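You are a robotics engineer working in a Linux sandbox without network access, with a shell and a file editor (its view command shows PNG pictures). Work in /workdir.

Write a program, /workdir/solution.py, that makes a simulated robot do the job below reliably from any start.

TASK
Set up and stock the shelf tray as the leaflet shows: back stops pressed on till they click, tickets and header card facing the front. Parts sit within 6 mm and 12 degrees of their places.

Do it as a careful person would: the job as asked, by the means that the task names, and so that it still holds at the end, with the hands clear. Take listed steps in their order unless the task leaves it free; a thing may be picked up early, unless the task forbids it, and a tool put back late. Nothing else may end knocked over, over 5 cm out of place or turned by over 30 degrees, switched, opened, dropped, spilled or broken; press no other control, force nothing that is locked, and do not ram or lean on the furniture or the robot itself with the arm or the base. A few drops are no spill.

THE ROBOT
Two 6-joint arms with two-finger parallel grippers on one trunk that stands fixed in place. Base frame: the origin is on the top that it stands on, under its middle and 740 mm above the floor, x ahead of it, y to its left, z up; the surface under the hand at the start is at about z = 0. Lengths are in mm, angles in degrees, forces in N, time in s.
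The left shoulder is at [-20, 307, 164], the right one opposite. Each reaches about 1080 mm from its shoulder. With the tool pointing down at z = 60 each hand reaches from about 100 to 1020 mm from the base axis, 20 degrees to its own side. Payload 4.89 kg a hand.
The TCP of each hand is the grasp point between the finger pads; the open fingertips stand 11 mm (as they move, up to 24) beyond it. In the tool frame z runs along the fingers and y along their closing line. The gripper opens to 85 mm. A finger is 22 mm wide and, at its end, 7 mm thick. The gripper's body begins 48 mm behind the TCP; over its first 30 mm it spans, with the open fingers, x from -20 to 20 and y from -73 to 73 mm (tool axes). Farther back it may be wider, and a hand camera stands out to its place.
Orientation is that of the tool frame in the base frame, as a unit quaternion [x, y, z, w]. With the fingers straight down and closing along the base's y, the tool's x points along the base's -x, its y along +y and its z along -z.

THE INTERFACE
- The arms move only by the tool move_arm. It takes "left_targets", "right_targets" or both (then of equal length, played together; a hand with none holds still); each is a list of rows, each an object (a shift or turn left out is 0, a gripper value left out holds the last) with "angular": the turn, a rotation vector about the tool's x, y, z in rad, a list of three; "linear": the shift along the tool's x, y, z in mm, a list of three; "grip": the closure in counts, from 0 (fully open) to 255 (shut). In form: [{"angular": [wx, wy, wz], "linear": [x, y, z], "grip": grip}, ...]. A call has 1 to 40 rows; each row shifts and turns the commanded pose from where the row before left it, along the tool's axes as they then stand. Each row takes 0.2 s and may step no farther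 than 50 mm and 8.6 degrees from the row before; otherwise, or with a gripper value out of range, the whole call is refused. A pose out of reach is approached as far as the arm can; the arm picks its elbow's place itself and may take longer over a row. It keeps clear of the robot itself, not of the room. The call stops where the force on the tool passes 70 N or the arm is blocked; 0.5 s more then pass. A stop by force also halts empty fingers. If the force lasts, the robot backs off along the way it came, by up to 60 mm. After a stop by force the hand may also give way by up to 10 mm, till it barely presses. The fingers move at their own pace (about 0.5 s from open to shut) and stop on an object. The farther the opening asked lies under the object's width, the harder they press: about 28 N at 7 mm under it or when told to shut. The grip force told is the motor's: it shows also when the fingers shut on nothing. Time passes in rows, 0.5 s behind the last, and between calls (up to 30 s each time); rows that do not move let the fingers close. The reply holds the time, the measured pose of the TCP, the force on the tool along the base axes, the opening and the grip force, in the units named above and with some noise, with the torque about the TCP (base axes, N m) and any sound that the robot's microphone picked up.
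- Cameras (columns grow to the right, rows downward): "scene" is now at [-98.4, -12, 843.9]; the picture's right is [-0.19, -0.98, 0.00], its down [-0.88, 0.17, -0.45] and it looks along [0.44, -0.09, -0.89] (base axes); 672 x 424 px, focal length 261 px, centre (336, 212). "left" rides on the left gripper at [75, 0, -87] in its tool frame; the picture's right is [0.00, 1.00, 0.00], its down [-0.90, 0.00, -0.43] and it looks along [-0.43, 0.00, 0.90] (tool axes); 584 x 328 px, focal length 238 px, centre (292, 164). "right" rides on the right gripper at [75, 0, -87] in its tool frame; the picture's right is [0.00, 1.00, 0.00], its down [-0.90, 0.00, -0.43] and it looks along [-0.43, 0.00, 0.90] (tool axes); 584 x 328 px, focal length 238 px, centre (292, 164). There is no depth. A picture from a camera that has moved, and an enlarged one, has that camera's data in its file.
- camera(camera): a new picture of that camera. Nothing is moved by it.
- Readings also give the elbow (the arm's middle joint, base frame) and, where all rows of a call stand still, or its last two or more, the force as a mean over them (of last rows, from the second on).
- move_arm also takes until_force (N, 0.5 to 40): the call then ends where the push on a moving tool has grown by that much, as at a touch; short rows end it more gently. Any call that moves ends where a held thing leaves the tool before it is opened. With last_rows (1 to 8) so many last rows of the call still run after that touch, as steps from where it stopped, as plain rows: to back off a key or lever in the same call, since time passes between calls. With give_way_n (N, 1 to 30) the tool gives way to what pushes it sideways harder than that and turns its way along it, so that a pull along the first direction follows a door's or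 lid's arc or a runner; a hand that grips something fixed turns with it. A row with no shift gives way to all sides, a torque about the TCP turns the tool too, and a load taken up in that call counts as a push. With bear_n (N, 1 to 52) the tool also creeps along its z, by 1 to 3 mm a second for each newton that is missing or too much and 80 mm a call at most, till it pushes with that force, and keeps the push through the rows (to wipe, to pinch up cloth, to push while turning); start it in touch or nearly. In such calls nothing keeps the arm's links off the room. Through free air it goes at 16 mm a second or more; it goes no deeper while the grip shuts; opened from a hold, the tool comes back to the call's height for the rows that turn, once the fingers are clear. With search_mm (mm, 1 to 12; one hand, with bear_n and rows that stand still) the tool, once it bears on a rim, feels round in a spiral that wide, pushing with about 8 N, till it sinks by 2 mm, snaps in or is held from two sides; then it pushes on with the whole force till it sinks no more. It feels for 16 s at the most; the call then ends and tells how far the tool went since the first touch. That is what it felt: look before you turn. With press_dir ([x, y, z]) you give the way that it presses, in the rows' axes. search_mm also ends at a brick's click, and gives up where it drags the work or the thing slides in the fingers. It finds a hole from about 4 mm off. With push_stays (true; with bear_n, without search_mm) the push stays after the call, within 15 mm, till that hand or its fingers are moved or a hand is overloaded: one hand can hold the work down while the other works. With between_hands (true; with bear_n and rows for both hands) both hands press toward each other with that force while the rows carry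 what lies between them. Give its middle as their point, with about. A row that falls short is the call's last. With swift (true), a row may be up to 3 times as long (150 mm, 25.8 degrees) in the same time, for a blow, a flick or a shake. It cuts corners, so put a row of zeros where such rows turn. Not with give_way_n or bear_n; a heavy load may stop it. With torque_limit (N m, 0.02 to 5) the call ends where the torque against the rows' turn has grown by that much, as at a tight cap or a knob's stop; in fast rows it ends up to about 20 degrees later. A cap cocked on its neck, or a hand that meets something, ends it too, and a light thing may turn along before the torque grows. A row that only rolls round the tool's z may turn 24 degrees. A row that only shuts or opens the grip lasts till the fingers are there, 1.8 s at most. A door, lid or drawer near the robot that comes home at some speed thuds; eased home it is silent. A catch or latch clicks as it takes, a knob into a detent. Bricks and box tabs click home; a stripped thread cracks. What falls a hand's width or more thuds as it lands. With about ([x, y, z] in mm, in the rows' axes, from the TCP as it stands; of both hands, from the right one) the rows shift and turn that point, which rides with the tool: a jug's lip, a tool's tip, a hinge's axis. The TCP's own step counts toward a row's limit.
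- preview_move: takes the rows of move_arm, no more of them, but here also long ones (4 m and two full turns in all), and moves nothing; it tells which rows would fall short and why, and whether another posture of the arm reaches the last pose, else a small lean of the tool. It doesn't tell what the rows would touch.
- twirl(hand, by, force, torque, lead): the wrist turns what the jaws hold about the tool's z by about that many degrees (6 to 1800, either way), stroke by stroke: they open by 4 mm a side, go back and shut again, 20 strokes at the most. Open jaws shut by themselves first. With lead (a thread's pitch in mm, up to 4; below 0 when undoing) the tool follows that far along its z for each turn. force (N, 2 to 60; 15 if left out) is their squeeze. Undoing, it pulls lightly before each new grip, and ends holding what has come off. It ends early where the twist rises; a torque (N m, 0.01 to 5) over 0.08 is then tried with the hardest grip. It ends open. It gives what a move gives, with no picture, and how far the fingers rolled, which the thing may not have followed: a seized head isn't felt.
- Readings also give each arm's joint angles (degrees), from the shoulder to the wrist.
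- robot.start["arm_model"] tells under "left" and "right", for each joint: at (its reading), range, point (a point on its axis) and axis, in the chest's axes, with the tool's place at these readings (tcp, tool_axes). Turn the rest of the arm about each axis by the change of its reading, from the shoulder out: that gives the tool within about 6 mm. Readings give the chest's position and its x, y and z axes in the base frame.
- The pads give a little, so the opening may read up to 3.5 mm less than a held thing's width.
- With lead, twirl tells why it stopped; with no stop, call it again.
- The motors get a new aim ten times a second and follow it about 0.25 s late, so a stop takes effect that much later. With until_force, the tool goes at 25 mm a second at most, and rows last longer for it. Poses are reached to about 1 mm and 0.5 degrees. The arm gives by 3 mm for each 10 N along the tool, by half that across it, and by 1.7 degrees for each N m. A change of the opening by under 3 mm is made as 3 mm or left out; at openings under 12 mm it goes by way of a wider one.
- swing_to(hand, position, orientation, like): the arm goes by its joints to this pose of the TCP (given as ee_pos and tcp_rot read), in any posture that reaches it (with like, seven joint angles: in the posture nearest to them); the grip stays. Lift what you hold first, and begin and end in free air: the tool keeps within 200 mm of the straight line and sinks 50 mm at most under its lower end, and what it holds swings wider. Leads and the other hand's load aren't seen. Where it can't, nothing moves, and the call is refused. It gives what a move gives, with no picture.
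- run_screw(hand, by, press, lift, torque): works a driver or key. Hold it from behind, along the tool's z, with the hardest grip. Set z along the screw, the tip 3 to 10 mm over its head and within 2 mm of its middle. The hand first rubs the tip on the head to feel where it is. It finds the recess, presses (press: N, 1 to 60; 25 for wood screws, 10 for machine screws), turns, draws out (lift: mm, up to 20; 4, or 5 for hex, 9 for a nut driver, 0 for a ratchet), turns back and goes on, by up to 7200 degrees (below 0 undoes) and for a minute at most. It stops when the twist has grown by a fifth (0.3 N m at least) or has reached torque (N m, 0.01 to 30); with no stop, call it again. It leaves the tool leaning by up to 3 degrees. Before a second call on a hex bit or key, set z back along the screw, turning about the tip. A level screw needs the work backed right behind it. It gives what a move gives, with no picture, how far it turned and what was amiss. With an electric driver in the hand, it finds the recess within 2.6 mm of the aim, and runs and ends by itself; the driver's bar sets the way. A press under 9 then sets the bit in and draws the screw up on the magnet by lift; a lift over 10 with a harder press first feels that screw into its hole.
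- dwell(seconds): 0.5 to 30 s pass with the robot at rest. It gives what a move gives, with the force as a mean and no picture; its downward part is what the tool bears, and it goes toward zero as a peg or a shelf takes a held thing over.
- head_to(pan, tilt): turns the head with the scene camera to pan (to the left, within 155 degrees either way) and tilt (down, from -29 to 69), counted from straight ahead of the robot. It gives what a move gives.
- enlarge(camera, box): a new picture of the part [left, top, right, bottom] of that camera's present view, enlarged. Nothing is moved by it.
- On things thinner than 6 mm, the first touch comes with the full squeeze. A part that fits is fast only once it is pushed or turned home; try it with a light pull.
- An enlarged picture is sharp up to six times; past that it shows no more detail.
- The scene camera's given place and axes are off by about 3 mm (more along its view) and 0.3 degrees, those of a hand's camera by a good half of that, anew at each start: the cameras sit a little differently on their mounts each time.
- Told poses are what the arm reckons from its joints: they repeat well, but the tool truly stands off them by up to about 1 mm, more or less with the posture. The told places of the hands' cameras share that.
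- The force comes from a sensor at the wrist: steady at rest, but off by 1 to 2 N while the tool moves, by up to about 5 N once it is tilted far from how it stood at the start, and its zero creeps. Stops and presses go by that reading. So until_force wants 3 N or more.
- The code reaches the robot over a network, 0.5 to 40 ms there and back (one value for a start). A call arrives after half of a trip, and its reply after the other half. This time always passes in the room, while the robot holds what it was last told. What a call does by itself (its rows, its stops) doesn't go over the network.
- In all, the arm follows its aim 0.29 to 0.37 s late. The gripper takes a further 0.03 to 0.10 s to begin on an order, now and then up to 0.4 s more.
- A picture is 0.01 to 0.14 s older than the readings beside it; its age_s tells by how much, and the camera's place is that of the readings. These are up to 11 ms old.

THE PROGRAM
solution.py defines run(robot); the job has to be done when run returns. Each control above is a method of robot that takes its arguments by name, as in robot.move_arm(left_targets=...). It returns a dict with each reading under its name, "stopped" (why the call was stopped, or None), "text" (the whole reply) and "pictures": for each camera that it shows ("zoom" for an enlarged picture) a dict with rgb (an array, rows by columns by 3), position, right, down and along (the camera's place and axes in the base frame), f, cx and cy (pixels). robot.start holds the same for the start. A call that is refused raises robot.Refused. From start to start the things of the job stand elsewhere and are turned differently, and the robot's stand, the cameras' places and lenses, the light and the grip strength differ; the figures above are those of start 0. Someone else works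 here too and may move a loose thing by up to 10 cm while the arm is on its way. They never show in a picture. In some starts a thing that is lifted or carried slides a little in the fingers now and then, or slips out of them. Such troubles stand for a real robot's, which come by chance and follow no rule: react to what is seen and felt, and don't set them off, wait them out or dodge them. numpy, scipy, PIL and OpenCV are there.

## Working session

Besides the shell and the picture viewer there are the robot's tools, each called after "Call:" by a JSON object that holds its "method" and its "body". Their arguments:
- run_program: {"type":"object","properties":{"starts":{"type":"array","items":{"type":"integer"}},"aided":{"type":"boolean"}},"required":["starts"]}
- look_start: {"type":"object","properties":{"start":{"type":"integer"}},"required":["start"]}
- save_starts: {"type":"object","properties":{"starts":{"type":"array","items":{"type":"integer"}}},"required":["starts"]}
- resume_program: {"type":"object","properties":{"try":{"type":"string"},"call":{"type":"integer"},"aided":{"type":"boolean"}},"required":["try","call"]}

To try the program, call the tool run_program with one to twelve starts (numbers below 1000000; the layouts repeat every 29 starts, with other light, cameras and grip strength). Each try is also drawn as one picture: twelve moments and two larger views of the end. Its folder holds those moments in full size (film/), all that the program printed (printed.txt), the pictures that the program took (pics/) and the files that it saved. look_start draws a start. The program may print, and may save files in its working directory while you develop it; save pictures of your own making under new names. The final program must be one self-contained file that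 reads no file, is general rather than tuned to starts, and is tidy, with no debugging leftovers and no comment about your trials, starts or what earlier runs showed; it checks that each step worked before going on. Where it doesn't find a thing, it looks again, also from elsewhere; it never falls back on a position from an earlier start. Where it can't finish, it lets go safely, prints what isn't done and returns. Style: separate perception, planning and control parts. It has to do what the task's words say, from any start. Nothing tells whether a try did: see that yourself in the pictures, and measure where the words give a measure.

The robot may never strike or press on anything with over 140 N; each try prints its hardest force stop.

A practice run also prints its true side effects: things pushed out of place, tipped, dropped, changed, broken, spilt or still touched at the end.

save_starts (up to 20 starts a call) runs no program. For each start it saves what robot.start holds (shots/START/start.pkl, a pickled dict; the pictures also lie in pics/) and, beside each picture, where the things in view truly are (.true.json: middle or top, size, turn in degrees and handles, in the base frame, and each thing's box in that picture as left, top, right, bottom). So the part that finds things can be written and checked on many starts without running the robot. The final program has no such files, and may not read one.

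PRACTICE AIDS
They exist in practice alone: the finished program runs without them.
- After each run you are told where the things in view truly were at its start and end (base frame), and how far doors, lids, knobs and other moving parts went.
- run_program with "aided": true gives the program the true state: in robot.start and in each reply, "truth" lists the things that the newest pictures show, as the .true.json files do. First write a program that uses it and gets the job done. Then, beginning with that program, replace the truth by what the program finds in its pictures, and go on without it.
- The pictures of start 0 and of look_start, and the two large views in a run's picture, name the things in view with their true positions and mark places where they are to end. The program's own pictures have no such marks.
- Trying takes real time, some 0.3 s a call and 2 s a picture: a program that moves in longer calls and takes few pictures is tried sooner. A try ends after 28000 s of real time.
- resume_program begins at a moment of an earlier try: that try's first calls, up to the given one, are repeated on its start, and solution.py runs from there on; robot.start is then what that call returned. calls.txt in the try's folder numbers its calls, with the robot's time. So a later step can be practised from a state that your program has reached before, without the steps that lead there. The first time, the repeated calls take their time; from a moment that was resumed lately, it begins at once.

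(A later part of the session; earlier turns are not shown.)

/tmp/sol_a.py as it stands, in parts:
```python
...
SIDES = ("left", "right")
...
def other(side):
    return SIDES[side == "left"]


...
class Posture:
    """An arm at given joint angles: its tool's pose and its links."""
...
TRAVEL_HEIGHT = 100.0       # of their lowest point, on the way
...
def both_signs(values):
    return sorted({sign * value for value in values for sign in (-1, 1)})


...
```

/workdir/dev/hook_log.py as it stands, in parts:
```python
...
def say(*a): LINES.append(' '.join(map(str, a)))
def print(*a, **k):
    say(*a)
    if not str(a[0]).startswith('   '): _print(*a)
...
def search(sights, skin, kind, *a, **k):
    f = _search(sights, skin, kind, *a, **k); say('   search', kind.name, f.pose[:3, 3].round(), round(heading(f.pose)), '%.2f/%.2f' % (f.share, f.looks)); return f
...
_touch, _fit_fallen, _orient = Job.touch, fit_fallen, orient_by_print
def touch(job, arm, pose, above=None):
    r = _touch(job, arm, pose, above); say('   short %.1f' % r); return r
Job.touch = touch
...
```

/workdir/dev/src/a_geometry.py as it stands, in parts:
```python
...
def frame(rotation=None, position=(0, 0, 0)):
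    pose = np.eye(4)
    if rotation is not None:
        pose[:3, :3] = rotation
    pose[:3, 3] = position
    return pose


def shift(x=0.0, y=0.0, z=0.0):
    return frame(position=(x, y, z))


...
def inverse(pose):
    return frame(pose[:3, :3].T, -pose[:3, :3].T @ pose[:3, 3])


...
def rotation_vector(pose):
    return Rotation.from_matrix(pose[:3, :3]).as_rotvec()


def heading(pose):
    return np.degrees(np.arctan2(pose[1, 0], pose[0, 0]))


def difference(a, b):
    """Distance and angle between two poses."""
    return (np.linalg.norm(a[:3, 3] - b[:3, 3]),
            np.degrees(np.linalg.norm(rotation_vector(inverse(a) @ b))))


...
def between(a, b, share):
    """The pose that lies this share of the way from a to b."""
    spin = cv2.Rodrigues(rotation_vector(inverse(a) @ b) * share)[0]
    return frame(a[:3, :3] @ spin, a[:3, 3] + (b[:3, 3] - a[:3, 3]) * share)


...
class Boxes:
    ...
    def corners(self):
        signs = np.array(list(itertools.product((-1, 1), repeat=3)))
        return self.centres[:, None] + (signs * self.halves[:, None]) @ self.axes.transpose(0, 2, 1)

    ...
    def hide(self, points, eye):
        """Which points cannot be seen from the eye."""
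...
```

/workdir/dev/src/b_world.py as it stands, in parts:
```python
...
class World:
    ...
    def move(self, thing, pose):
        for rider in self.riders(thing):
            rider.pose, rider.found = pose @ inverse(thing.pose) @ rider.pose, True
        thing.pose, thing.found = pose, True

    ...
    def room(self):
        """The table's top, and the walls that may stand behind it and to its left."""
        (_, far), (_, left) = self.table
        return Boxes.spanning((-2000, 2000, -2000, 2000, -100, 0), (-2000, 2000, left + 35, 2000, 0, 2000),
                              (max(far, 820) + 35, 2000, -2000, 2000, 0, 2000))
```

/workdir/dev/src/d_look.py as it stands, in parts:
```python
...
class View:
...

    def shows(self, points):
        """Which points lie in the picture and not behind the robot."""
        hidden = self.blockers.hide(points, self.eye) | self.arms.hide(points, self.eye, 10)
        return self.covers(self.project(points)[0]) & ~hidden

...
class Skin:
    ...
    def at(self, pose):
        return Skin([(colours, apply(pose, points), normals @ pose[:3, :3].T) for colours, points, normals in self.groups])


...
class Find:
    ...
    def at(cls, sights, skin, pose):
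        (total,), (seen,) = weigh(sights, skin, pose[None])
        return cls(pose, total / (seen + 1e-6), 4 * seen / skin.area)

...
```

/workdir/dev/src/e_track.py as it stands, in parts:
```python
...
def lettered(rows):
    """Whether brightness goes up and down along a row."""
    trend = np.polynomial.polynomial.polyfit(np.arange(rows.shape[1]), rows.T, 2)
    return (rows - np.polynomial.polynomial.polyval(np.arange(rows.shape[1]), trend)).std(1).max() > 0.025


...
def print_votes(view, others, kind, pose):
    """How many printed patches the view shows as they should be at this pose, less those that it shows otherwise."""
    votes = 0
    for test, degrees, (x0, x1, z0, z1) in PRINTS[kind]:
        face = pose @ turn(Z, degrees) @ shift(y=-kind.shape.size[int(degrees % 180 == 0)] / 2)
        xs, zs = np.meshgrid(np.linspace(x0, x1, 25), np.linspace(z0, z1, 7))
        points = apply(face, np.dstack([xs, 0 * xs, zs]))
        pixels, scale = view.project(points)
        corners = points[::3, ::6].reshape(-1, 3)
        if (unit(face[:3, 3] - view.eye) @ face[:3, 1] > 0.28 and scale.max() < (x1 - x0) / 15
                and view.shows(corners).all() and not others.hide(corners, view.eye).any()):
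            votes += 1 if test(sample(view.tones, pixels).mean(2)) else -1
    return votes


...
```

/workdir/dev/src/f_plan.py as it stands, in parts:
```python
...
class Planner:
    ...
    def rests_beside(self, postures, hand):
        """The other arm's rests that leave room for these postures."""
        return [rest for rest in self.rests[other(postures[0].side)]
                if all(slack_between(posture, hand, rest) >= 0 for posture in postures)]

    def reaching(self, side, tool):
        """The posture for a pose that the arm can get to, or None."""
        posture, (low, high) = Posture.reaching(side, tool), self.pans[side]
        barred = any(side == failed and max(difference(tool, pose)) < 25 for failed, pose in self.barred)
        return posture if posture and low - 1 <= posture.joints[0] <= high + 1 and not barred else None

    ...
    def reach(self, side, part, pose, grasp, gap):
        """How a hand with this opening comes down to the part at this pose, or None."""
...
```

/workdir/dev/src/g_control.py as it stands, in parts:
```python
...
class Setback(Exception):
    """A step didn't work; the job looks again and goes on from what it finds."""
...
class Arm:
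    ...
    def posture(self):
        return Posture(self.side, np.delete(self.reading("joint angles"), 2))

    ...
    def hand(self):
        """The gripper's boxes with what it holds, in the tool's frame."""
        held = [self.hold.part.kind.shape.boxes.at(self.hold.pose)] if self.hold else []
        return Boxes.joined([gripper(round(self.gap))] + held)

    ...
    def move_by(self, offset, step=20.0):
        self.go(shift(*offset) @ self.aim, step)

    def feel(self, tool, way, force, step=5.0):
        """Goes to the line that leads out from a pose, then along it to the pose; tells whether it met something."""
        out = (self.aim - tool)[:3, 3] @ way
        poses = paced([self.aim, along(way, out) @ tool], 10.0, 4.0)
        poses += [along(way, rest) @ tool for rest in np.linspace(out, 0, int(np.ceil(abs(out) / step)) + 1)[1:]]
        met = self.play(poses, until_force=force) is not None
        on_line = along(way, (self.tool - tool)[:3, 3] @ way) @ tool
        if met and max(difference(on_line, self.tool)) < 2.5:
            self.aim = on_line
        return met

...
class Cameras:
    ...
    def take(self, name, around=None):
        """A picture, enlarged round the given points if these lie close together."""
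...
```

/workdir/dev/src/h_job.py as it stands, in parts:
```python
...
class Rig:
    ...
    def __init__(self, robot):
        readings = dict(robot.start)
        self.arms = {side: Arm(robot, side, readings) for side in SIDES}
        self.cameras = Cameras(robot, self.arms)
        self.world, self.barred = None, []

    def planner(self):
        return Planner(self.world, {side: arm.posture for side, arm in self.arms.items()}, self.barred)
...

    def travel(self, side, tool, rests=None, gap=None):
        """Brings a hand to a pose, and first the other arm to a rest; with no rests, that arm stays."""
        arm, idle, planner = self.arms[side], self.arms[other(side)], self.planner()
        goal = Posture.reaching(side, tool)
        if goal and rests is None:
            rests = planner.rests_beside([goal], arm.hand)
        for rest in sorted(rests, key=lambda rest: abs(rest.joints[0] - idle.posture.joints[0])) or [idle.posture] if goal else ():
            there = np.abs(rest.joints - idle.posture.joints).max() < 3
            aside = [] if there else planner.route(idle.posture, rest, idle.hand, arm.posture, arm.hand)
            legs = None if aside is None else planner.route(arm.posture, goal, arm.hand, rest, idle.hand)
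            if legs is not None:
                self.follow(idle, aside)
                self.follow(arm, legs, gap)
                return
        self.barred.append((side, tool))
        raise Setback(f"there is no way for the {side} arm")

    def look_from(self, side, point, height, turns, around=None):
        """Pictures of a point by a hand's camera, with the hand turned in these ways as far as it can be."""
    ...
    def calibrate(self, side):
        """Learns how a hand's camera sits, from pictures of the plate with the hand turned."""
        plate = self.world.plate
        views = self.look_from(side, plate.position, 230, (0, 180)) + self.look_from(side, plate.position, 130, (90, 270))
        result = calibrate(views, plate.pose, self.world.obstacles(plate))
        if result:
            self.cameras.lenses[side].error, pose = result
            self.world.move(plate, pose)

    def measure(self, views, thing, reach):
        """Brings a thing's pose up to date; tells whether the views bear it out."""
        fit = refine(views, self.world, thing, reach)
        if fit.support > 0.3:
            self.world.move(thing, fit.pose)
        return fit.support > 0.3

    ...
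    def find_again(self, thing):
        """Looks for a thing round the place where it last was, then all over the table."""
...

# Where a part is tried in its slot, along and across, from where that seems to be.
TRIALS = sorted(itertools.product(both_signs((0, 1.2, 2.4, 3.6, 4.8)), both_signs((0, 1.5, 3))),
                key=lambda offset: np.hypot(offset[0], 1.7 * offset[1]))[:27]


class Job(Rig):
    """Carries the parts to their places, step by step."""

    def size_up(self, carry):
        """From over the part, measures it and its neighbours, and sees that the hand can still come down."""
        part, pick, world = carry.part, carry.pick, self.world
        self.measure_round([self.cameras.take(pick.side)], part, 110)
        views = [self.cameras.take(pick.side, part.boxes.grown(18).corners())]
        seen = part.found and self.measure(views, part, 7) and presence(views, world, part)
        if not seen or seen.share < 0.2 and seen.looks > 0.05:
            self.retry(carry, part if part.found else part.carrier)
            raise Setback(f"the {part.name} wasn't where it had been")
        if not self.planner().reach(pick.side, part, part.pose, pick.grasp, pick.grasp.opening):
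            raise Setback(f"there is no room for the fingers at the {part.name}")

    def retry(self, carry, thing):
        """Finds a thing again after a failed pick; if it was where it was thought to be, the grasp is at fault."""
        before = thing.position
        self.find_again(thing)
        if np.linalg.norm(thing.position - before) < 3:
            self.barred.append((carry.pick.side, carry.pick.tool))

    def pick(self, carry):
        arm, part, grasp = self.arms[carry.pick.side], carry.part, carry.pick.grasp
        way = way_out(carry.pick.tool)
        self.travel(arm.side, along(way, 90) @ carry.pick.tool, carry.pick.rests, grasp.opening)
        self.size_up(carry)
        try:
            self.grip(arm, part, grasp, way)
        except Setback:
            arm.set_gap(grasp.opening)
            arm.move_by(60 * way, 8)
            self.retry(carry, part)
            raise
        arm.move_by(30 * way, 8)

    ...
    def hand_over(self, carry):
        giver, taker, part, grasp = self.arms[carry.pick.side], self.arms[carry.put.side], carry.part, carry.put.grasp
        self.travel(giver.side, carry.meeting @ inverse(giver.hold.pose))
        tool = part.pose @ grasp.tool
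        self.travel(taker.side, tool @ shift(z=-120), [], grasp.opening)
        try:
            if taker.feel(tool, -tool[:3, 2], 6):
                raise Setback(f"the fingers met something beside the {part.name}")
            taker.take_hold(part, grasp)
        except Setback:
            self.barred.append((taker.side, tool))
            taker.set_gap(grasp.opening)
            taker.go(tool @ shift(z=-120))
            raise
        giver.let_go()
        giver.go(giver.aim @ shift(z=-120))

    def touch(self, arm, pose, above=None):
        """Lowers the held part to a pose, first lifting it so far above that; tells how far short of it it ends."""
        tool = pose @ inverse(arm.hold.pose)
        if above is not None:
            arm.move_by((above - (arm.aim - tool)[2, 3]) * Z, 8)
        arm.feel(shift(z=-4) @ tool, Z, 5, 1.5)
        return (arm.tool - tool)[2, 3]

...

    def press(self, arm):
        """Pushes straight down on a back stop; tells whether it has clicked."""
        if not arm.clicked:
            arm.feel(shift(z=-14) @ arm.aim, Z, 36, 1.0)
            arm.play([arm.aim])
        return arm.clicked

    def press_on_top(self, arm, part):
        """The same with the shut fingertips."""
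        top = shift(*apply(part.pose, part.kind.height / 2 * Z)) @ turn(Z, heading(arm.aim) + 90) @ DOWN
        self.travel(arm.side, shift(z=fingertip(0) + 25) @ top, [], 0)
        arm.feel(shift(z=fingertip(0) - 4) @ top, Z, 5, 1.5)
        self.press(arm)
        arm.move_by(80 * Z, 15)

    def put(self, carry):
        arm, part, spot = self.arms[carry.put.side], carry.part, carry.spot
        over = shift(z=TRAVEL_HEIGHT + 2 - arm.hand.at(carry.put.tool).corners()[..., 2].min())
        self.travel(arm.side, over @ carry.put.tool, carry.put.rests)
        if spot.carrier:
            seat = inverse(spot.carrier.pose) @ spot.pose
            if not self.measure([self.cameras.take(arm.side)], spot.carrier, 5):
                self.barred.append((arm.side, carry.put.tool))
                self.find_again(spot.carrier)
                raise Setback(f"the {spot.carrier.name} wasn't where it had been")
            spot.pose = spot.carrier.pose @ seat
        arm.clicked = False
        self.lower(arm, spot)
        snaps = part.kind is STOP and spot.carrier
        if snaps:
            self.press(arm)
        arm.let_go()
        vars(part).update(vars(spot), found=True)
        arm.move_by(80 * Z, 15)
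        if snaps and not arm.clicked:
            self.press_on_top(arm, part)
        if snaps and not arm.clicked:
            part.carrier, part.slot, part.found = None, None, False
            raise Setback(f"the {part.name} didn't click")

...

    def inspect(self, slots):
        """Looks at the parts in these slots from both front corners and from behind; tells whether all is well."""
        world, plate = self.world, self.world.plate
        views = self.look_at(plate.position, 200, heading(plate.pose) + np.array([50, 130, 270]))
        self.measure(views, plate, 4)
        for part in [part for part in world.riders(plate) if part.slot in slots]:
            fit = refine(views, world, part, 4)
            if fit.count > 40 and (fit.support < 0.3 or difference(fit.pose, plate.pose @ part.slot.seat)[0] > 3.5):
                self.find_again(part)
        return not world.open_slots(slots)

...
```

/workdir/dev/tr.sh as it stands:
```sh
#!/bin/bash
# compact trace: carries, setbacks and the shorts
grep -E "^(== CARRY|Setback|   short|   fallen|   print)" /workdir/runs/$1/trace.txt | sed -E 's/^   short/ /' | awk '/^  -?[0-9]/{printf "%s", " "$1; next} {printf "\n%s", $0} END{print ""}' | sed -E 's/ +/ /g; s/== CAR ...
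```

```bash
cd /workdir/dev; cat > ed.py <<'EOF'
def sub(f, a, b):
    f='/workdir/dev/'+f; s=open(f).read(); assert s.count(a)==1,(f,a,s.count(a)); open(f,'w').write(s.replace(a,b))
def cut(f, a, b, new):
    """replaces from a up to (not including) b"""
    f='/workdir/dev/'+f; s=open(f).read(); assert s.count(a)==1,(f,a,s.count(a)); i=s.index(a); j=s.index(b,i+1) if b else len(s); open(f,'w').write(s[:i]+new+s[j:])
EOF
python3 - <<'EOF'
from ed import *
sub('src/b_world.py','(max(far, 820) + 35, 2000,','(far - 8, 2000,')
sub('src/e_track.py','.max() > 0.025','.max() > 0.045')
sub('src/e_track.py','view.shows(corners).all()','view.shows(corners, -5).all()')
sub('src/d_look.py','def shows(self, points):','def shows(self, points, margin=10):')
sub('src/d_look.py','self.arms.hide(points, self.eye, 10)\n        return self.covers','self.arms.hide(points, self.eye, margin)\n        return self.covers')
f='src/h_job.py'
sub(f,'''        self.world, self.barred = None, []
''','''        self.world, self.barred = None, []
        self.sightings = {}     # the plate's pose as each hand sees it
''')
cut(f,'''        goal = Posture.reaching(side, tool)
        if goal and''','''            there =''','''        goal = Posture.reaching(side, tool)
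        if goal is None:
            rests = []
        elif rests is None or rests:
            rests = rests or planner.rests_beside([goal], arm.hand) or [idle.posture]
        else:
            rests = [idle.posture]
        for rest in sorted(rests, key=lambda rest: abs(rest.joints[0] - idle.posture.joints[0])):
''')
cut(f,'''    def travel(self''','''        for rest in sorted(rests''','''    def travel(self, side, tool, rests=None, gap=None):
        """Brings a hand to a pose, and first the other arm to one of the rests, or to any that leaves room."""
        arm, idle, planner = self.arms[side], self.arms[other(side)], self.planner()
        goal = Posture.reaching(side, tool)
        rests = (rests or planner.rests_beside([goal], arm.hand) or [idle.posture]) if goal else []
''')
sub(f,"tool @ shift(z=-120), [], grasp.opening)","tool @ shift(z=-120), [giver.posture], grasp.opening)")
sub(f,"@ top, [], 0)","@ top, gap=0)")
sub(f,'''            self.cameras.lenses[side].error, pose = result
            self.world.move(plate, pose)
''','''            self.cameras.lenses[side].error, self.sightings[side] = result
            self.world.move(plate, self.sightings[side])
''')
cut(f,'''# Where a part is tried''','''class Job''','''# Where a part is tried in its slot, along and across, from where that seems to be.
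TRIALS = sorted(itertools.product(both_signs((0, 1.8, 3.6, 5.4)), both_signs((0, 1.8, 3.6))),
                key=lambda offset: np.hypot(offset[0], 1.4 * offset[1]))[:21]


''')
cut(f,'''    def touch(self''','''    def press(self''','''    def touch(self, arm, pose, above, force):
        """Lowers the held part to a pose from this far above it; tells how far short of it it ends."""
        tool = pose @ inverse(arm.hold.pose)
        height = (arm.aim - tool)[2, 3]
        if height < above + 3:
            arm.move_by((above + 4 - height) * Z, 8)
        if not arm.feel(shift(z=above) @ tool, Z, 6):
            arm.aim = arm.tool
            arm.feel(shift(z=-3 - 0.3 * force) @ tool, Z, force, 1.2)
        return (arm.tool - tool)[2, 3]

    def feel_slide(self, arm, spot, most):
        """Sets the part on its slot's rim. That tells how far it has slid in the fingers, and levels a long one."""
        force = 18 if arm.hold.part.kind.shape.size[0] > 100 else 5
        slid = self.touch(arm, spot.pose @ shift(0, -4.5, spot.slot.rim), most + 2, force)
        arm.hold.pose = arm.hold.pose @ shift(z=-max(slid, 0))

    def lower(self, arm, spot):
        """Feels the held part down onto its spot, firmly enough for a slot's lead-in to guide it."""
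        part, rim = arm.hold.part, spot.slot.rim if spot.slot else 0
        near, force = (rim / 2, 10) if rim else (9, 5)
        short = self.touch(arm, spot.pose, rim + 12, force)
        for count, offset in enumerate(TRIALS):
            if short < near:
                return
            if rim and count in (0, 9):
                self.feel_slide(arm, spot, short)
            short = self.touch(arm, spot.pose @ shift(*offset), max(rim, short) + 3, force)
        if short >= near:
            part.doubtful = True
            arm.move_by(60 * Z, 10)
            raise Setback(f"the {part.name} didn't go into its place")

''')
cut(f,'''    def put(self''','''        arm.clicked = False''','''    def take_aim(self, carry):
        """From over a slot, measures where it is. A hand's load hides much, so its earlier sighting counts for more."""
        side, spot, carrier = carry.put.side, carry.spot, carry.spot.carrier
        seat, sighting = inverse(carrier.pose) @ spot.pose, self.sightings.get(side, frame())
        if not self.measure([self.cameras.take(side)], carrier, 5):
            self.retry(carry.put, carrier)
            raise Setback(f"the {carrier.name} wasn't where it had been")
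        if max(difference(sighting, carrier.pose)) < 3.5:
            self.world.move(carrier, between(sighting, carrier.pose, 0.3))
        spot.pose = carrier.pose @ seat

    def put(self, carry):
        arm, part, spot = self.arms[carry.put.side], carry.part, carry.spot
        over = shift(z=TRAVEL_HEIGHT + 2 - arm.hand.at(carry.put.tool).corners()[..., 2].min())
        self.travel(arm.side, over @ carry.put.tool, carry.put.rests)
        if spot.carrier:
            self.take_aim(carry)
''')
sub(f,"vars(part).update(vars(spot), found=True)\n","vars(part).update(vars(spot), found=True, doubtful=part.doubtful or part.kind.has_front)\n")
cut(f,'''    def retry(self''','''    def pick(self''','''    def retry(self, reach, thing):
        """Finds a thing again after a failure; if it was where it was thought to be, that reach is at fault."""
        before = thing.position
        self.find_again(thing)
        if np.linalg.norm(thing.position - before) < 3:
            self.barred.append((reach.side, reach.tool))

''')
sub(f,"self.retry(carry, part if","self.retry(pick, part if")
sub(f,"self.retry(carry, part)","self.retry(carry.pick, part)")
cut(f,'''    def inspect(self''','''        for part in [part for''','''    def inspect(self, slots):
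        """Looks at the parts in these slots with each hand, from front and back; tells whether all is well."""
        world, plate, views = self.world, self.world.plate, []
        for side, turns in zip(SIDES, ((50, 230), (130, 310))):
            own = self.look_from(side, plate.position, 200, heading(plate.pose) + np.array(turns))
            if self.measure(own, plate, 4):
                self.sightings[side] = plate.pose
            views += own
''')
sub(f,"fit.support < 0.3 or difference(fit.pose, plate.pose @ part.slot.seat)[0] > 3.5","fit.support < 0.25 or difference(fit.pose, plate.pose @ part.slot.seat)[0] > 4")
sub('src/g_control.py',"np.linspace(out, 0, int(np.ceil(abs(out) / step)) + 1)[1:]]","np.linspace(out, 0, min(int(abs(out) / step), 32) + 2)[1:]]")
f='hook_log.py'
sub(f,'''def touch(job, arm, pose, above=None):
    r = _touch(job, arm, pose, above); say('   short %.1f' % r); return r''','''def touch(job, arm, pose, above, force):
    r = _touch(job, arm, pose, above, force); d = inverse(pose) @ arm.tool @ arm.hold.pose; say('   short %.1f' % r, d[:2, 3].round(1), np.degrees(rotation_vector(d)).round(1)); return r''')
EOF
sed -i 's/grep -E "^(== CARRY|Setback|   short|   fallen|   print)"/grep -E "^(== CARRY|Setback|   short|   fallen|   print)|leant|crack|thud"/' tr.sh
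cat > sum.py <<'EOF'
"""Judges runs by the truth at their last call, and lists what was out of the ordinary."""
from lib import *
import re
for d in sorted(glob.glob(f'/workdir/runs/{sys.argv[1]}_start*'),key=lambda d:int(d.split('start')[1])):
    L=open(d+'/trace.txt').read().split('\n');out=[];cur=None
    for l in L:
        m=re.match(r'== CARRY \(after (#\d+)\) (.*?) (left|right) (left|right) .*\] -?\d+ (.*?) grasp',l)
        if m: cur=[f"{m[1]} {m[2].split()[-1]}{'' if m[5]=='plate' else '>'}{'H' if m[3]!=m[4] else ''}"];out.append(cur)
        elif l.startswith('   short'): cur.append(l.split()[1])
        elif l.startswith('Setback'): cur.append('['+l[9:75]+']')
        elif l.startswith('   fallen'): (cur or []).append('{'+re.sub(r'\s+',' ',l[10:])+'}')
        elif re.search('leant|crack|Traceback',l): out.append([l[:8],l[-90:],''])
        elif l.startswith('#') and 'find_again<inspect' in l and cur and cur[-1]!='ALARM': cur.append('ALARM')
    print(os.path.basename(d),len(out),'carries;',' | '.join(' '.join(c) for c in out if len(c)!=2 or 'H' in c[0] or float(c[1])>2.5),'=>',L[-2][:80])
EOF
./build.sh hook_log.py; python3 sum.py 020 | cut -c1-300
```

```text
2337 ../solution.py
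020_start1 32 carries; #58 t190  0.1, 1.9] T[-0.12, 0.26, 0.1] g56.0/0.0  the right forearm leant on something, up to 20 N  | #59 t190 .8, 2.1] T[-0.22, 0.21, -0.02] g56.0/0.0  the right forearm leant on something, up to 20 N  | #94 stop [the back stop slipped out of the fingers.] {back stop 3 [302.
020_start2 19 carries; #116 divider 9.7 -0.1 -0.6 0.1 | #134 divider 11.4 -0.3 6.7 9.0 9.2 1.5 | #175 fence 10.5 -3.5 -3.4 12.7 14.1 14.3 15.8 13.7 3.7 15.1 -3.7 -4.6 8.0 15.0 7.8 14.6 19.0 19.8 17.6 20.1 19.8 19.7 19.1 19.8 18.9 20.1 20.3 19.1 16.5 19.7 17.3 19.7 [the fence didn't go into its placeTraceback (most recent call last):
  File "/workdir/dev/sum.py", line 14, in <module>
    print(os.path.basename(d),len(out),'carries;',' | '.join(' '.join(c) for c in out if len(c)!=2 or 'H' in c[0] or float(c[1])>2.5),'=>',L[-2][:80])
                                                  ~~~~~~~~~~^^^^^^^^^^^^^^^^^^^^^^^^^^^^^^^^^^^^^^^^^^^^^^^^^^^^^^^^^^^^^^^^^^^^^^^^^
  File "/workdir/dev/sum.py", line 14, in <genexpr>
    print(os.path.basename(d),len(out),'carries;',' | '.join(' '.join(c) for c in out if len(c)!=2 or 'H' in c[0] or float(c[1])>2.5),'=>',L[-2][:80])
                                                                                                                     ~~~~~^^^^^^
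ValueError: could not convert string to float: "[the left arm didn't get through: stopped in row 24 (left hand): th]"
```

Call:
{"method": "run_program", "body": {"starts": [1,13,22,7,9,11], "aided": true}}

```text
start 1: the program ran to its end; ended at 2768 s after 1477 calls; force stops 0; side effects: none; picture: runs/021_start1/film.png
truly, at the start (base frame, mm): shelf tray plate middle [304.0, -9.0, 18.0], turned 176.0 degrees; lane divider middle [235.0, 187.0, 36.0], turned 17.0 degrees; lane divider middle [225.0, 219.0, 36.0], turned 17.0 degrees; lane divider middle [215.0, 252.0, 36.0], turned 17.0 degrees; lane divider middle [205.0, 284.0, 36.0], turned 17.0 degrees; front fence middle [503.0, -3.0, 26.0], turned -88.0 degrees; header card middle [603.0, -267.0, 73.0], turned -57.0 degrees; mini liner carton middle [255.0, -505.0, 44.0], turned 4.0 degrees; purple price ticket middle [225.0, -304.0, 24.0], turned -58.0 degrees; cotton swab carton middle [451.0, -197.0, 44.0], turned 142.0 degrees; green price ticket middle [145.0, -177.0, 24.0], turned -58.0 degrees; fabric plaster carton middle [357.0, -216.0, 44.0], turned -172.0 degrees; red price ticket middle [185.0, -241.0, 24.0], turned -58.0 degrees; back stop middle [294.0, 416.0, 8.0], turned -46.0 degrees; back stop middle [382.0, 315.0, 8.0], turned -177.0 degrees; back stop middle [497.0, 328.0, 8.0], turned 146.0 degrees
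truly, at the end (base frame, mm): shelf tray plate middle [304.0, -9.0, 18.0], turned 176.0 degrees; lane divider middle [193.0, -10.0, 40.0], turned -94.0 degrees; lane divider middle [267.0, -15.0, 40.0], turned -94.0 degrees; lane divider middle [414.0, -26.0, 40.0], turned -94.0 degrees; lane divider middle [340.0, -19.0, 40.0], turned 86.0 degrees; front fence middle [309.0, 53.0, 30.0], turned -4.0 degrees; header card middle [640.0, -226.0, 7.0], turned -23.0 degrees; mini liner carton middle [380.0, 18.0, 56.0], turned -4.0 degrees; purple price ticket middle [383.0, 71.0, 28.0], turned 176.0 degrees; cotton swab carton middle [306.0, 23.0, 56.0], turned 176.0 degrees; green price ticket middle [309.0, 76.0, 28.0], turned 176.0 degrees; fabric plaster carton middle [232.0, 29.0, 56.0], turned 176.0 degrees; red price ticket middle [236.0, 82.0, 28.0], turned 176.0 degrees; back stop middle [378.0, -14.0, 48.0], turned 176.0 degrees; back stop middle [304.0, -9.0, 48.0], turned 176.0 degrees; back stop middle [230.0, -4.0, 48.0], turned 176.0 degrees
Setback: the back stop slipped out of the fingers.
Setback: the back stop slipped out of the fingers.
Setback: the green carton didn't go into its place.
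Setback: the green carton didn't go into its place.
Setback: the green carton didn't go into its place.
Setback: the green carton didn't go into its place.
Setback: the green carton didn't go into its place.
Setback: the green carton didn't go into its place.
Setback: the green carton didn't go into its place.
Setback: the green carton didn't go into its place.
Setback: the green carton didn't go into its place.
Setback: the green carton didn't go into its place.
Setback: the green carton didn't go into its place.
Setback: the green carton didn't go into its place.
Setback: the green carton didn't go into its place.
Setback: the green carton didn't go into its place.
Setback: the green carton slipped out of the fingers.
Setback: the header card slipped out of the fingers.
Not in place: header card

start 13: the program ran to its end; ended at 1000 s after 359 calls; force stops 0; side effects: none; picture: runs/021_start13/film.png
truly, at the start (base frame, mm): shelf tray plate middle [328.0, 200.0, 18.0], turned -90.0 degrees; lane divider middle [250.0, 377.0, 36.0], turned -4.0 degrees; lane divider middle [253.0, 411.0, 36.0], turned -4.0 degrees; lane divider middle [255.0, 445.0, 36.0], turned -4.0 degrees; lane divider middle [257.0, 479.0, 36.0], turned -4.0 degrees; front fence middle [490.0, 168.0, 26.0], turned -93.0 degrees; header card middle [418.0, -176.0, 73.0], turned -75.0 degrees; mini liner carton middle [367.0, 9.0, 44.0], turned 175.0 degrees; purple price ticket middle [288.0, -166.0, 24.0], turned -82.0 degrees; cotton swab carton middle [165.0, -16.0, 44.0], turned 178.0 degrees; green price ticket middle [267.0, -17.0, 24.0], turned -82.0 degrees; fabric plaster carton middle [149.0, 108.0, 44.0], turned -37.0 degrees; red price ticket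 middle [278.0, -91.0, 24.0], turned -82.0 degrees; back stop middle [171.0, 598.0, 8.0], turned 156.0 degrees; back stop middle [243.0, 565.0, 36.0], turned -126.0 degrees; back stop middle [396.0, 584.0, 8.0], turned -95.0 degrees
truly, at the end (base frame, mm): shelf tray plate middle [328.0, 200.0, 18.0], turned -90.0 degrees; lane divider middle [336.0, 237.0, 40.0], turned 0.0 degrees; lane divider middle [337.0, 163.0, 40.0], turned 0.0 degrees; lane divider middle [336.0, 89.0, 40.0], turned 0.0 degrees; lane divider middle [336.0, 311.0, 40.0], turned 0.0 degrees; front fence middle [266.0, 200.0, 30.0], turned -90.0 degrees; header card middle [411.0, 200.0, 77.0], turned -90.0 degrees; mini liner carton middle [295.0, 274.0, 56.0], turned 90.0 degrees; purple price ticket middle [242.0, 274.0, 28.0], turned -90.0 degrees; cotton swab carton middle [295.0, 199.0, 56.0], turned -90.0 degrees; green price ticket middle [242.0, 199.0, 28.0], turned -91.0 degrees; fabric plaster carton middle [294.0, 126.0, 56.0], turned -90.0 degrees; red price ticket middle [242.0, 126.0, 28.0], turned -90.0 degrees; back stop middle [328.0, 126.0, 48.0], turned -90.0 degrees; back stop middle [328.0, 274.0, 48.0], turned -90.0 degrees; back stop middle [328.0, 200.0, 48.0], turned 90.0 degrees
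The tray is set up and stocked.

start 22: the simulator could not run this start; take another

start 7: the program ran to its end; ended at 1803 s after 327 calls; force stops 0; side effects: none; picture: runs/021_start7/film.png
truly, at the start (base frame, mm): shelf tray plate middle [285.0, -96.0, 18.0], turned 13.0 degrees; lane divider middle [402.0, 100.0, 36.0], turned 20.0 degrees; lane divider middle [390.0, 132.0, 36.0], turned 20.0 degrees; lane divider middle [379.0, 164.0, 36.0], turned 20.0 degrees; lane divider middle [367.0, 196.0, 36.0], turned 20.0 degrees; front fence middle [494.0, -117.0, 26.0], turned -97.0 degrees; header card middle [498.0, -439.0, 73.0], turned -96.0 degrees; mini liner carton middle [360.0, -422.0, 44.0], turned 161.0 degrees; purple price ticket middle [187.0, -496.0, 24.0], turned -109.0 degrees; fabric plaster carton middle [321.0, -328.0, 44.0], turned 122.0 degrees; back stop middle [172.0, 237.0, 36.0], turned -121.0 degrees; back stop middle [255.0, 270.0, 36.0], turned -67.0 degrees; back stop middle [434.0, 316.0, 36.0], turned -93.0 degrees; card holder middle [498.0, -439.0, 20.0], turned -96.0 degrees; fence holder middle [494.0, -117.0, 10.0], turned -97.0 degrees; ticket card box middle [723.0, -700.0, 38.0], turned -86.0 degrees
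truly, at the end (base frame, mm): shelf tray plate middle [285.0, -96.0, 18.0], turned 13.0 degrees; lane divider middle [247.0, -96.0, 40.0], turned 103.0 degrees; lane divider middle [175.0, -114.0, 40.0], turned 103.0 degrees; lane divider middle [320.0, -79.0, 40.0], turned 103.0 degrees; lane divider middle [391.0, -63.0, 40.0], turned 103.0 degrees; front fence middle [299.0, -157.0, 30.0], turned -167.0 degrees; header card middle [498.0, -439.0, 73.0], turned -96.0 degrees; mini liner carton middle [221.0, -144.0, 56.0], turned -167.0 degrees; cotton swab carton middle [293.0, -129.0, 56.0], turned 13.0 degrees; green price ticket middle [235.0, -354.0, 24.0], turned -109.0 degrees; fabric plaster carton middle [365.0, -112.0, 56.0], turned -167.0 degrees; red price ticket middle [211.0, -425.0, 24.0], turned -109.0 degrees; back stop middle [285.0, -96.0, 48.0], turned -167.0 degrees; back stop middle [213.0, -113.0, 48.0], turned 13.0 degrees; back stop middle [357.0, -80.0, 48.0], turned -167.0 degrees; ticket holder middle [211.0, -425.0, 10.0], turned -109.0 degrees
Setback: the divider slipped out of the fingers.
Setback: there is no way for the right arm.
Setback: there is no way for the right arm.
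Setback: there is no way for the right arm.
Setback: there is no way for the right arm.
Setback: there is no way for the right arm.
Setback: there is no way for the right arm.
Setback: there is no way for the right arm.
Setback: there is no way for the right arm.
Setback: there is no way for the right arm.
Setback: there is no way for the right arm.
Setback: there is no way for the right arm.
Setback: there is no way for the right arm.
Setback: there is no way for the right arm.
Setback: there is no way for the right arm.
Not in place: purple ticket, green ticket, red ticket, header card

start 9: the program ran to its end; ended at 1189 s after 403 calls; force stops 0; side effects: none; picture: runs/021_start9/film.png
truly, at the start (base frame, mm): shelf tray plate middle [328.0, -100.0, 18.0], turned -90.0 degrees; lane divider middle [272.0, 95.0, 36.0], turned -2.0 degrees; lane divider middle [273.0, 129.0, 36.0], turned -2.0 degrees; lane divider middle [274.0, 163.0, 36.0], turned -2.0 degrees; lane divider middle [276.0, 197.0, 36.0], turned -2.0 degrees; front fence middle [493.0, -166.0, 26.0], turned -92.0 degrees; header card middle [513.0, -424.0, 73.0], turned -77.0 degrees; mini liner carton middle [147.0, -207.0, 44.0], turned -85.0 degrees; cotton swab carton middle [348.0, -366.0, 44.0], turned -80.0 degrees; fabric plaster carton middle [150.0, -83.0, 44.0], turned -13.0 degrees; back stop middle [131.0, 264.0, 36.0], turned -69.0 degrees; back stop middle [274.0, 276.0, 36.0], turned -112.0 degrees; back stop middle [366.0, 330.0, 8.0], turned 121.0 degrees; shelf tray leaflet middle [663.0, -72.0, 133.0], turned -96.0 degrees; card holder middle [513.0, -424.0, 20.0], turned -77.0 degrees; fence holder middle [493.0, -166.0, 10.0], turned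 -92.0 degrees
truly, at the end (base frame, mm): shelf tray plate middle [328.0, -100.0, 18.0], turned -90.0 degrees; lane divider middle [336.0, -211.0, 40.0], turned 0.0 degrees; lane divider middle [336.0, -137.0, 40.0], turned 0.0 degrees; lane divider middle [336.0, -63.0, 40.0], turned 0.0 degrees; lane divider middle [336.0, 10.0, 40.0], turned 0.0 degrees; front fence middle [265.0, -101.0, 30.0], turned -90.0 degrees; header card middle [411.0, -101.0, 77.0], turned -90.0 degrees; mini liner carton middle [295.0, -26.0, 56.0], turned -90.0 degrees; purple price ticket middle [242.0, -26.0, 28.0], turned -91.0 degrees; cotton swab carton middle [293.0, -100.0, 56.0], turned -90.0 degrees; green price ticket middle [242.0, -101.0, 28.0], turned -91.0 degrees; fabric plaster carton middle [293.0, -176.0, 56.0], turned -90.0 degrees; red price ticket middle [242.0, -174.0, 28.0], turned -90.0 degrees; back stop middle [328.0, -100.0, 48.0], turned -90.0 degrees; back stop middle [328.0, -26.0, 48.0], turned -90.0 degrees; back stop middle [328.0, -174.0, 48.0], turned 90.0 degrees
Setback: there is no room for the fingers at the purple ticket.
Not in place: back stop

start 11: the program ran to its end; ended at 1002 s after 371 calls; force stops 0; side effects: none; picture: runs/021_start11/film.png
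truly, at the start (base frame, mm): shelf tray plate middle [272.0, 65.0, 18.0], turned -178.0 degrees; lane divider middle [350.0, 244.0, 36.0], turned 2.0 degrees; lane divider middle [348.0, 278.0, 36.0], turned 2.0 degrees; lane divider middle [347.0, 312.0, 36.0], turned 2.0 degrees; lane divider middle [345.0, 346.0, 36.0], turned 2.0 degrees; front fence middle [475.0, 77.0, 26.0], turned -102.0 degrees; header card middle [456.0, -303.0, 73.0], turned -80.0 degrees; mini liner carton middle [559.0, -327.0, 44.0], turned 68.0 degrees; purple price ticket middle [294.0, -243.0, 24.0], turned -88.0 degrees; cotton swab carton middle [360.0, -259.0, 44.0], turned -76.0 degrees; green price ticket middle [288.0, -93.0, 24.0], turned -88.0 degrees; fabric plaster carton middle [205.0, -374.0, 44.0], turned -97.0 degrees; red price ticket middle [291.0, -168.0, 24.0], turned -88.0 degrees; back stop middle [240.0, 348.0, 36.0], turned -93.0 degrees; back stop middle [368.0, 456.0, 36.0], turned -53.0 degrees; back stop middle [473.0, 316.0, 8.0], turned -159.0 degrees
truly, at the end (base frame, mm): shelf tray plate middle [272.0, 65.0, 18.0], turned -178.0 degrees; lane divider middle [162.0, 53.0, 40.0], turned -87.0 degrees; lane divider middle [236.0, 55.0, 40.0], turned -88.0 degrees; lane divider middle [384.0, 62.0, 40.0], turned -88.0 degrees; lane divider middle [310.0, 58.0, 40.0], turned -87.0 degrees; front fence middle [270.0, 127.0, 30.0], turned -178.0 degrees; header card middle [276.0, -18.0, 77.0], turned -178.0 degrees; mini liner carton middle [345.0, 101.0, 56.0], turned 2.0 degrees; purple price ticket middle [343.0, 154.0, 28.0], turned -178.0 degrees; cotton swab carton middle [271.0, 98.0, 56.0], turned 2.0 degrees; green price ticket middle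 [269.0, 150.0, 28.0], turned -177.0 degrees; fabric plaster carton middle [197.0, 95.0, 56.0], turned -177.0 degrees; red price ticket middle [195.0, 148.0, 28.0], turned -178.0 degrees; back stop middle [272.0, 65.0, 48.0], turned -177.0 degrees; back stop middle [346.0, 68.0, 48.0], turned 3.0 degrees; back stop middle [198.0, 62.0, 48.0], turned 3.0 degrees
The tray is set up and stocked.
```

```bash
cd /workdir; ls; ls dev dev/src; wc -l dev/src/*; cat dev/build.sh; cat dev/sum.py; cat dev/tr.sh
```

```text
__pycache__
dev
lay.py
pics
runs
shots
solution.py
start0
tile.py
dev:
allfeas.sh
build.sh
c1.py
c2.py
c3.py
colours.pkl
d1.py
d2.py
diag.py
dims.py
e1.py
e2.py
e3.py
e4.py
e5.py
e6.py
e7.py
ed.py
f3.py
faces.py
faces2.py
feas.py
hook_drop.py
hook_log.py
hook_truth.py
hook_x.py
j1.py
lib.py
m1.py
m2.py
m3.py
old
ortho.py
p.sh
pl.py
pr.py
s1.py
s2.py
s3.py
sh1.py
sh2.py
show.py
src
sum.py
t2.py
t3.py
t4.py
t5.py
t6.py
t7.py
t_plate.py
tr.sh
tt.py
v1.py
v2.py
why.py
xlib.py

dev/src:
a_geometry.py
b_kit.py
b_world.py
c_body.py
d_look.py
e_fit.py
e_stock.py
e_track.py
f_grasp.py
f_plan.py
g_control.py
h_job.py
   178 dev/src/a_geometry.py
   112 dev/src/b_kit.py
    99 dev/src/b_world.py
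   146 dev/src/c_body.py
   342 dev/src/d_look.py
   151 dev/src/e_fit.py
    73 dev/src/e_stock.py
   124 dev/src/e_track.py
   134 dev/src/f_grasp.py
   341 dev/src/f_plan.py
   170 dev/src/g_control.py
   392 dev/src/h_job.py
  2262 total
#!/bin/bash
cd /workdir/dev; cat src/*.py "$@" > ../solution.py; python3 -m py_compile ../solution.py && wc -l ../solution.py
"""Judges runs by the truth at their last call, and lists what was out of the ordinary."""
from lib import *
import re
for d in sorted(glob.glob(f'/workdir/runs/{sys.argv[1]}_start*'),key=lambda d:int(d.split('start')[1])):
    L=open(d+'/trace.txt').read().split('\n');out=[];cur=None
    for l in L:
        m=re.match(r'== CARRY \(after (#\d+)\) (.*?) (left|right) (left|right) .*\] -?\d+ (.*?) grasp',l)
        if m: cur=[f"{m[1]} {m[2].split()[-1]}{'' if m[5]=='plate' else '>'}{'H' if m[3]!=m[4] else ''}"];out.append(cur)
        elif l.startswith('   short'): cur.append(l.split()[1])
        elif l.startswith('Setback'): cur.append('['+l[9:75]+']')
        elif l.startswith('   fallen'): (cur or []).append('{'+re.sub(r'\s+',' ',l[10:])+'}')
        elif re.search('leant|crack|Traceback',l): out.append([l[:8],l[-90:],''])
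        elif l.startswith('#') and 'find_again<inspect' in l and cur and cur[-1]!='ALARM': cur.append('ALARM')
    print(os.path.basename(d),len(out),'carries;',' | '.join(' '.join(c) for c in out if len(c)!=2 or 'H' in c[0] or float(c[1])>2.5),'=>',L[-2][:80])
#!/bin/bash
# compact trace: carries, setbacks and the shorts
grep -E "^(== CARRY|Setback|   short|   fallen|   print)|leant|crack|thud" /workdir/runs/$1/trace.txt | sed -E 's/^   short/ /' | awk '/^  -?[0-9]/{printf "%s", " "$1; next} {printf "\n%s", $0} END{print ""}' | sed -E 's/ +/ /g; s/== CARRY \(after //; s/ cost [0-9.]+//; s/\. / /g' | cut -c1-${2:-330}
```

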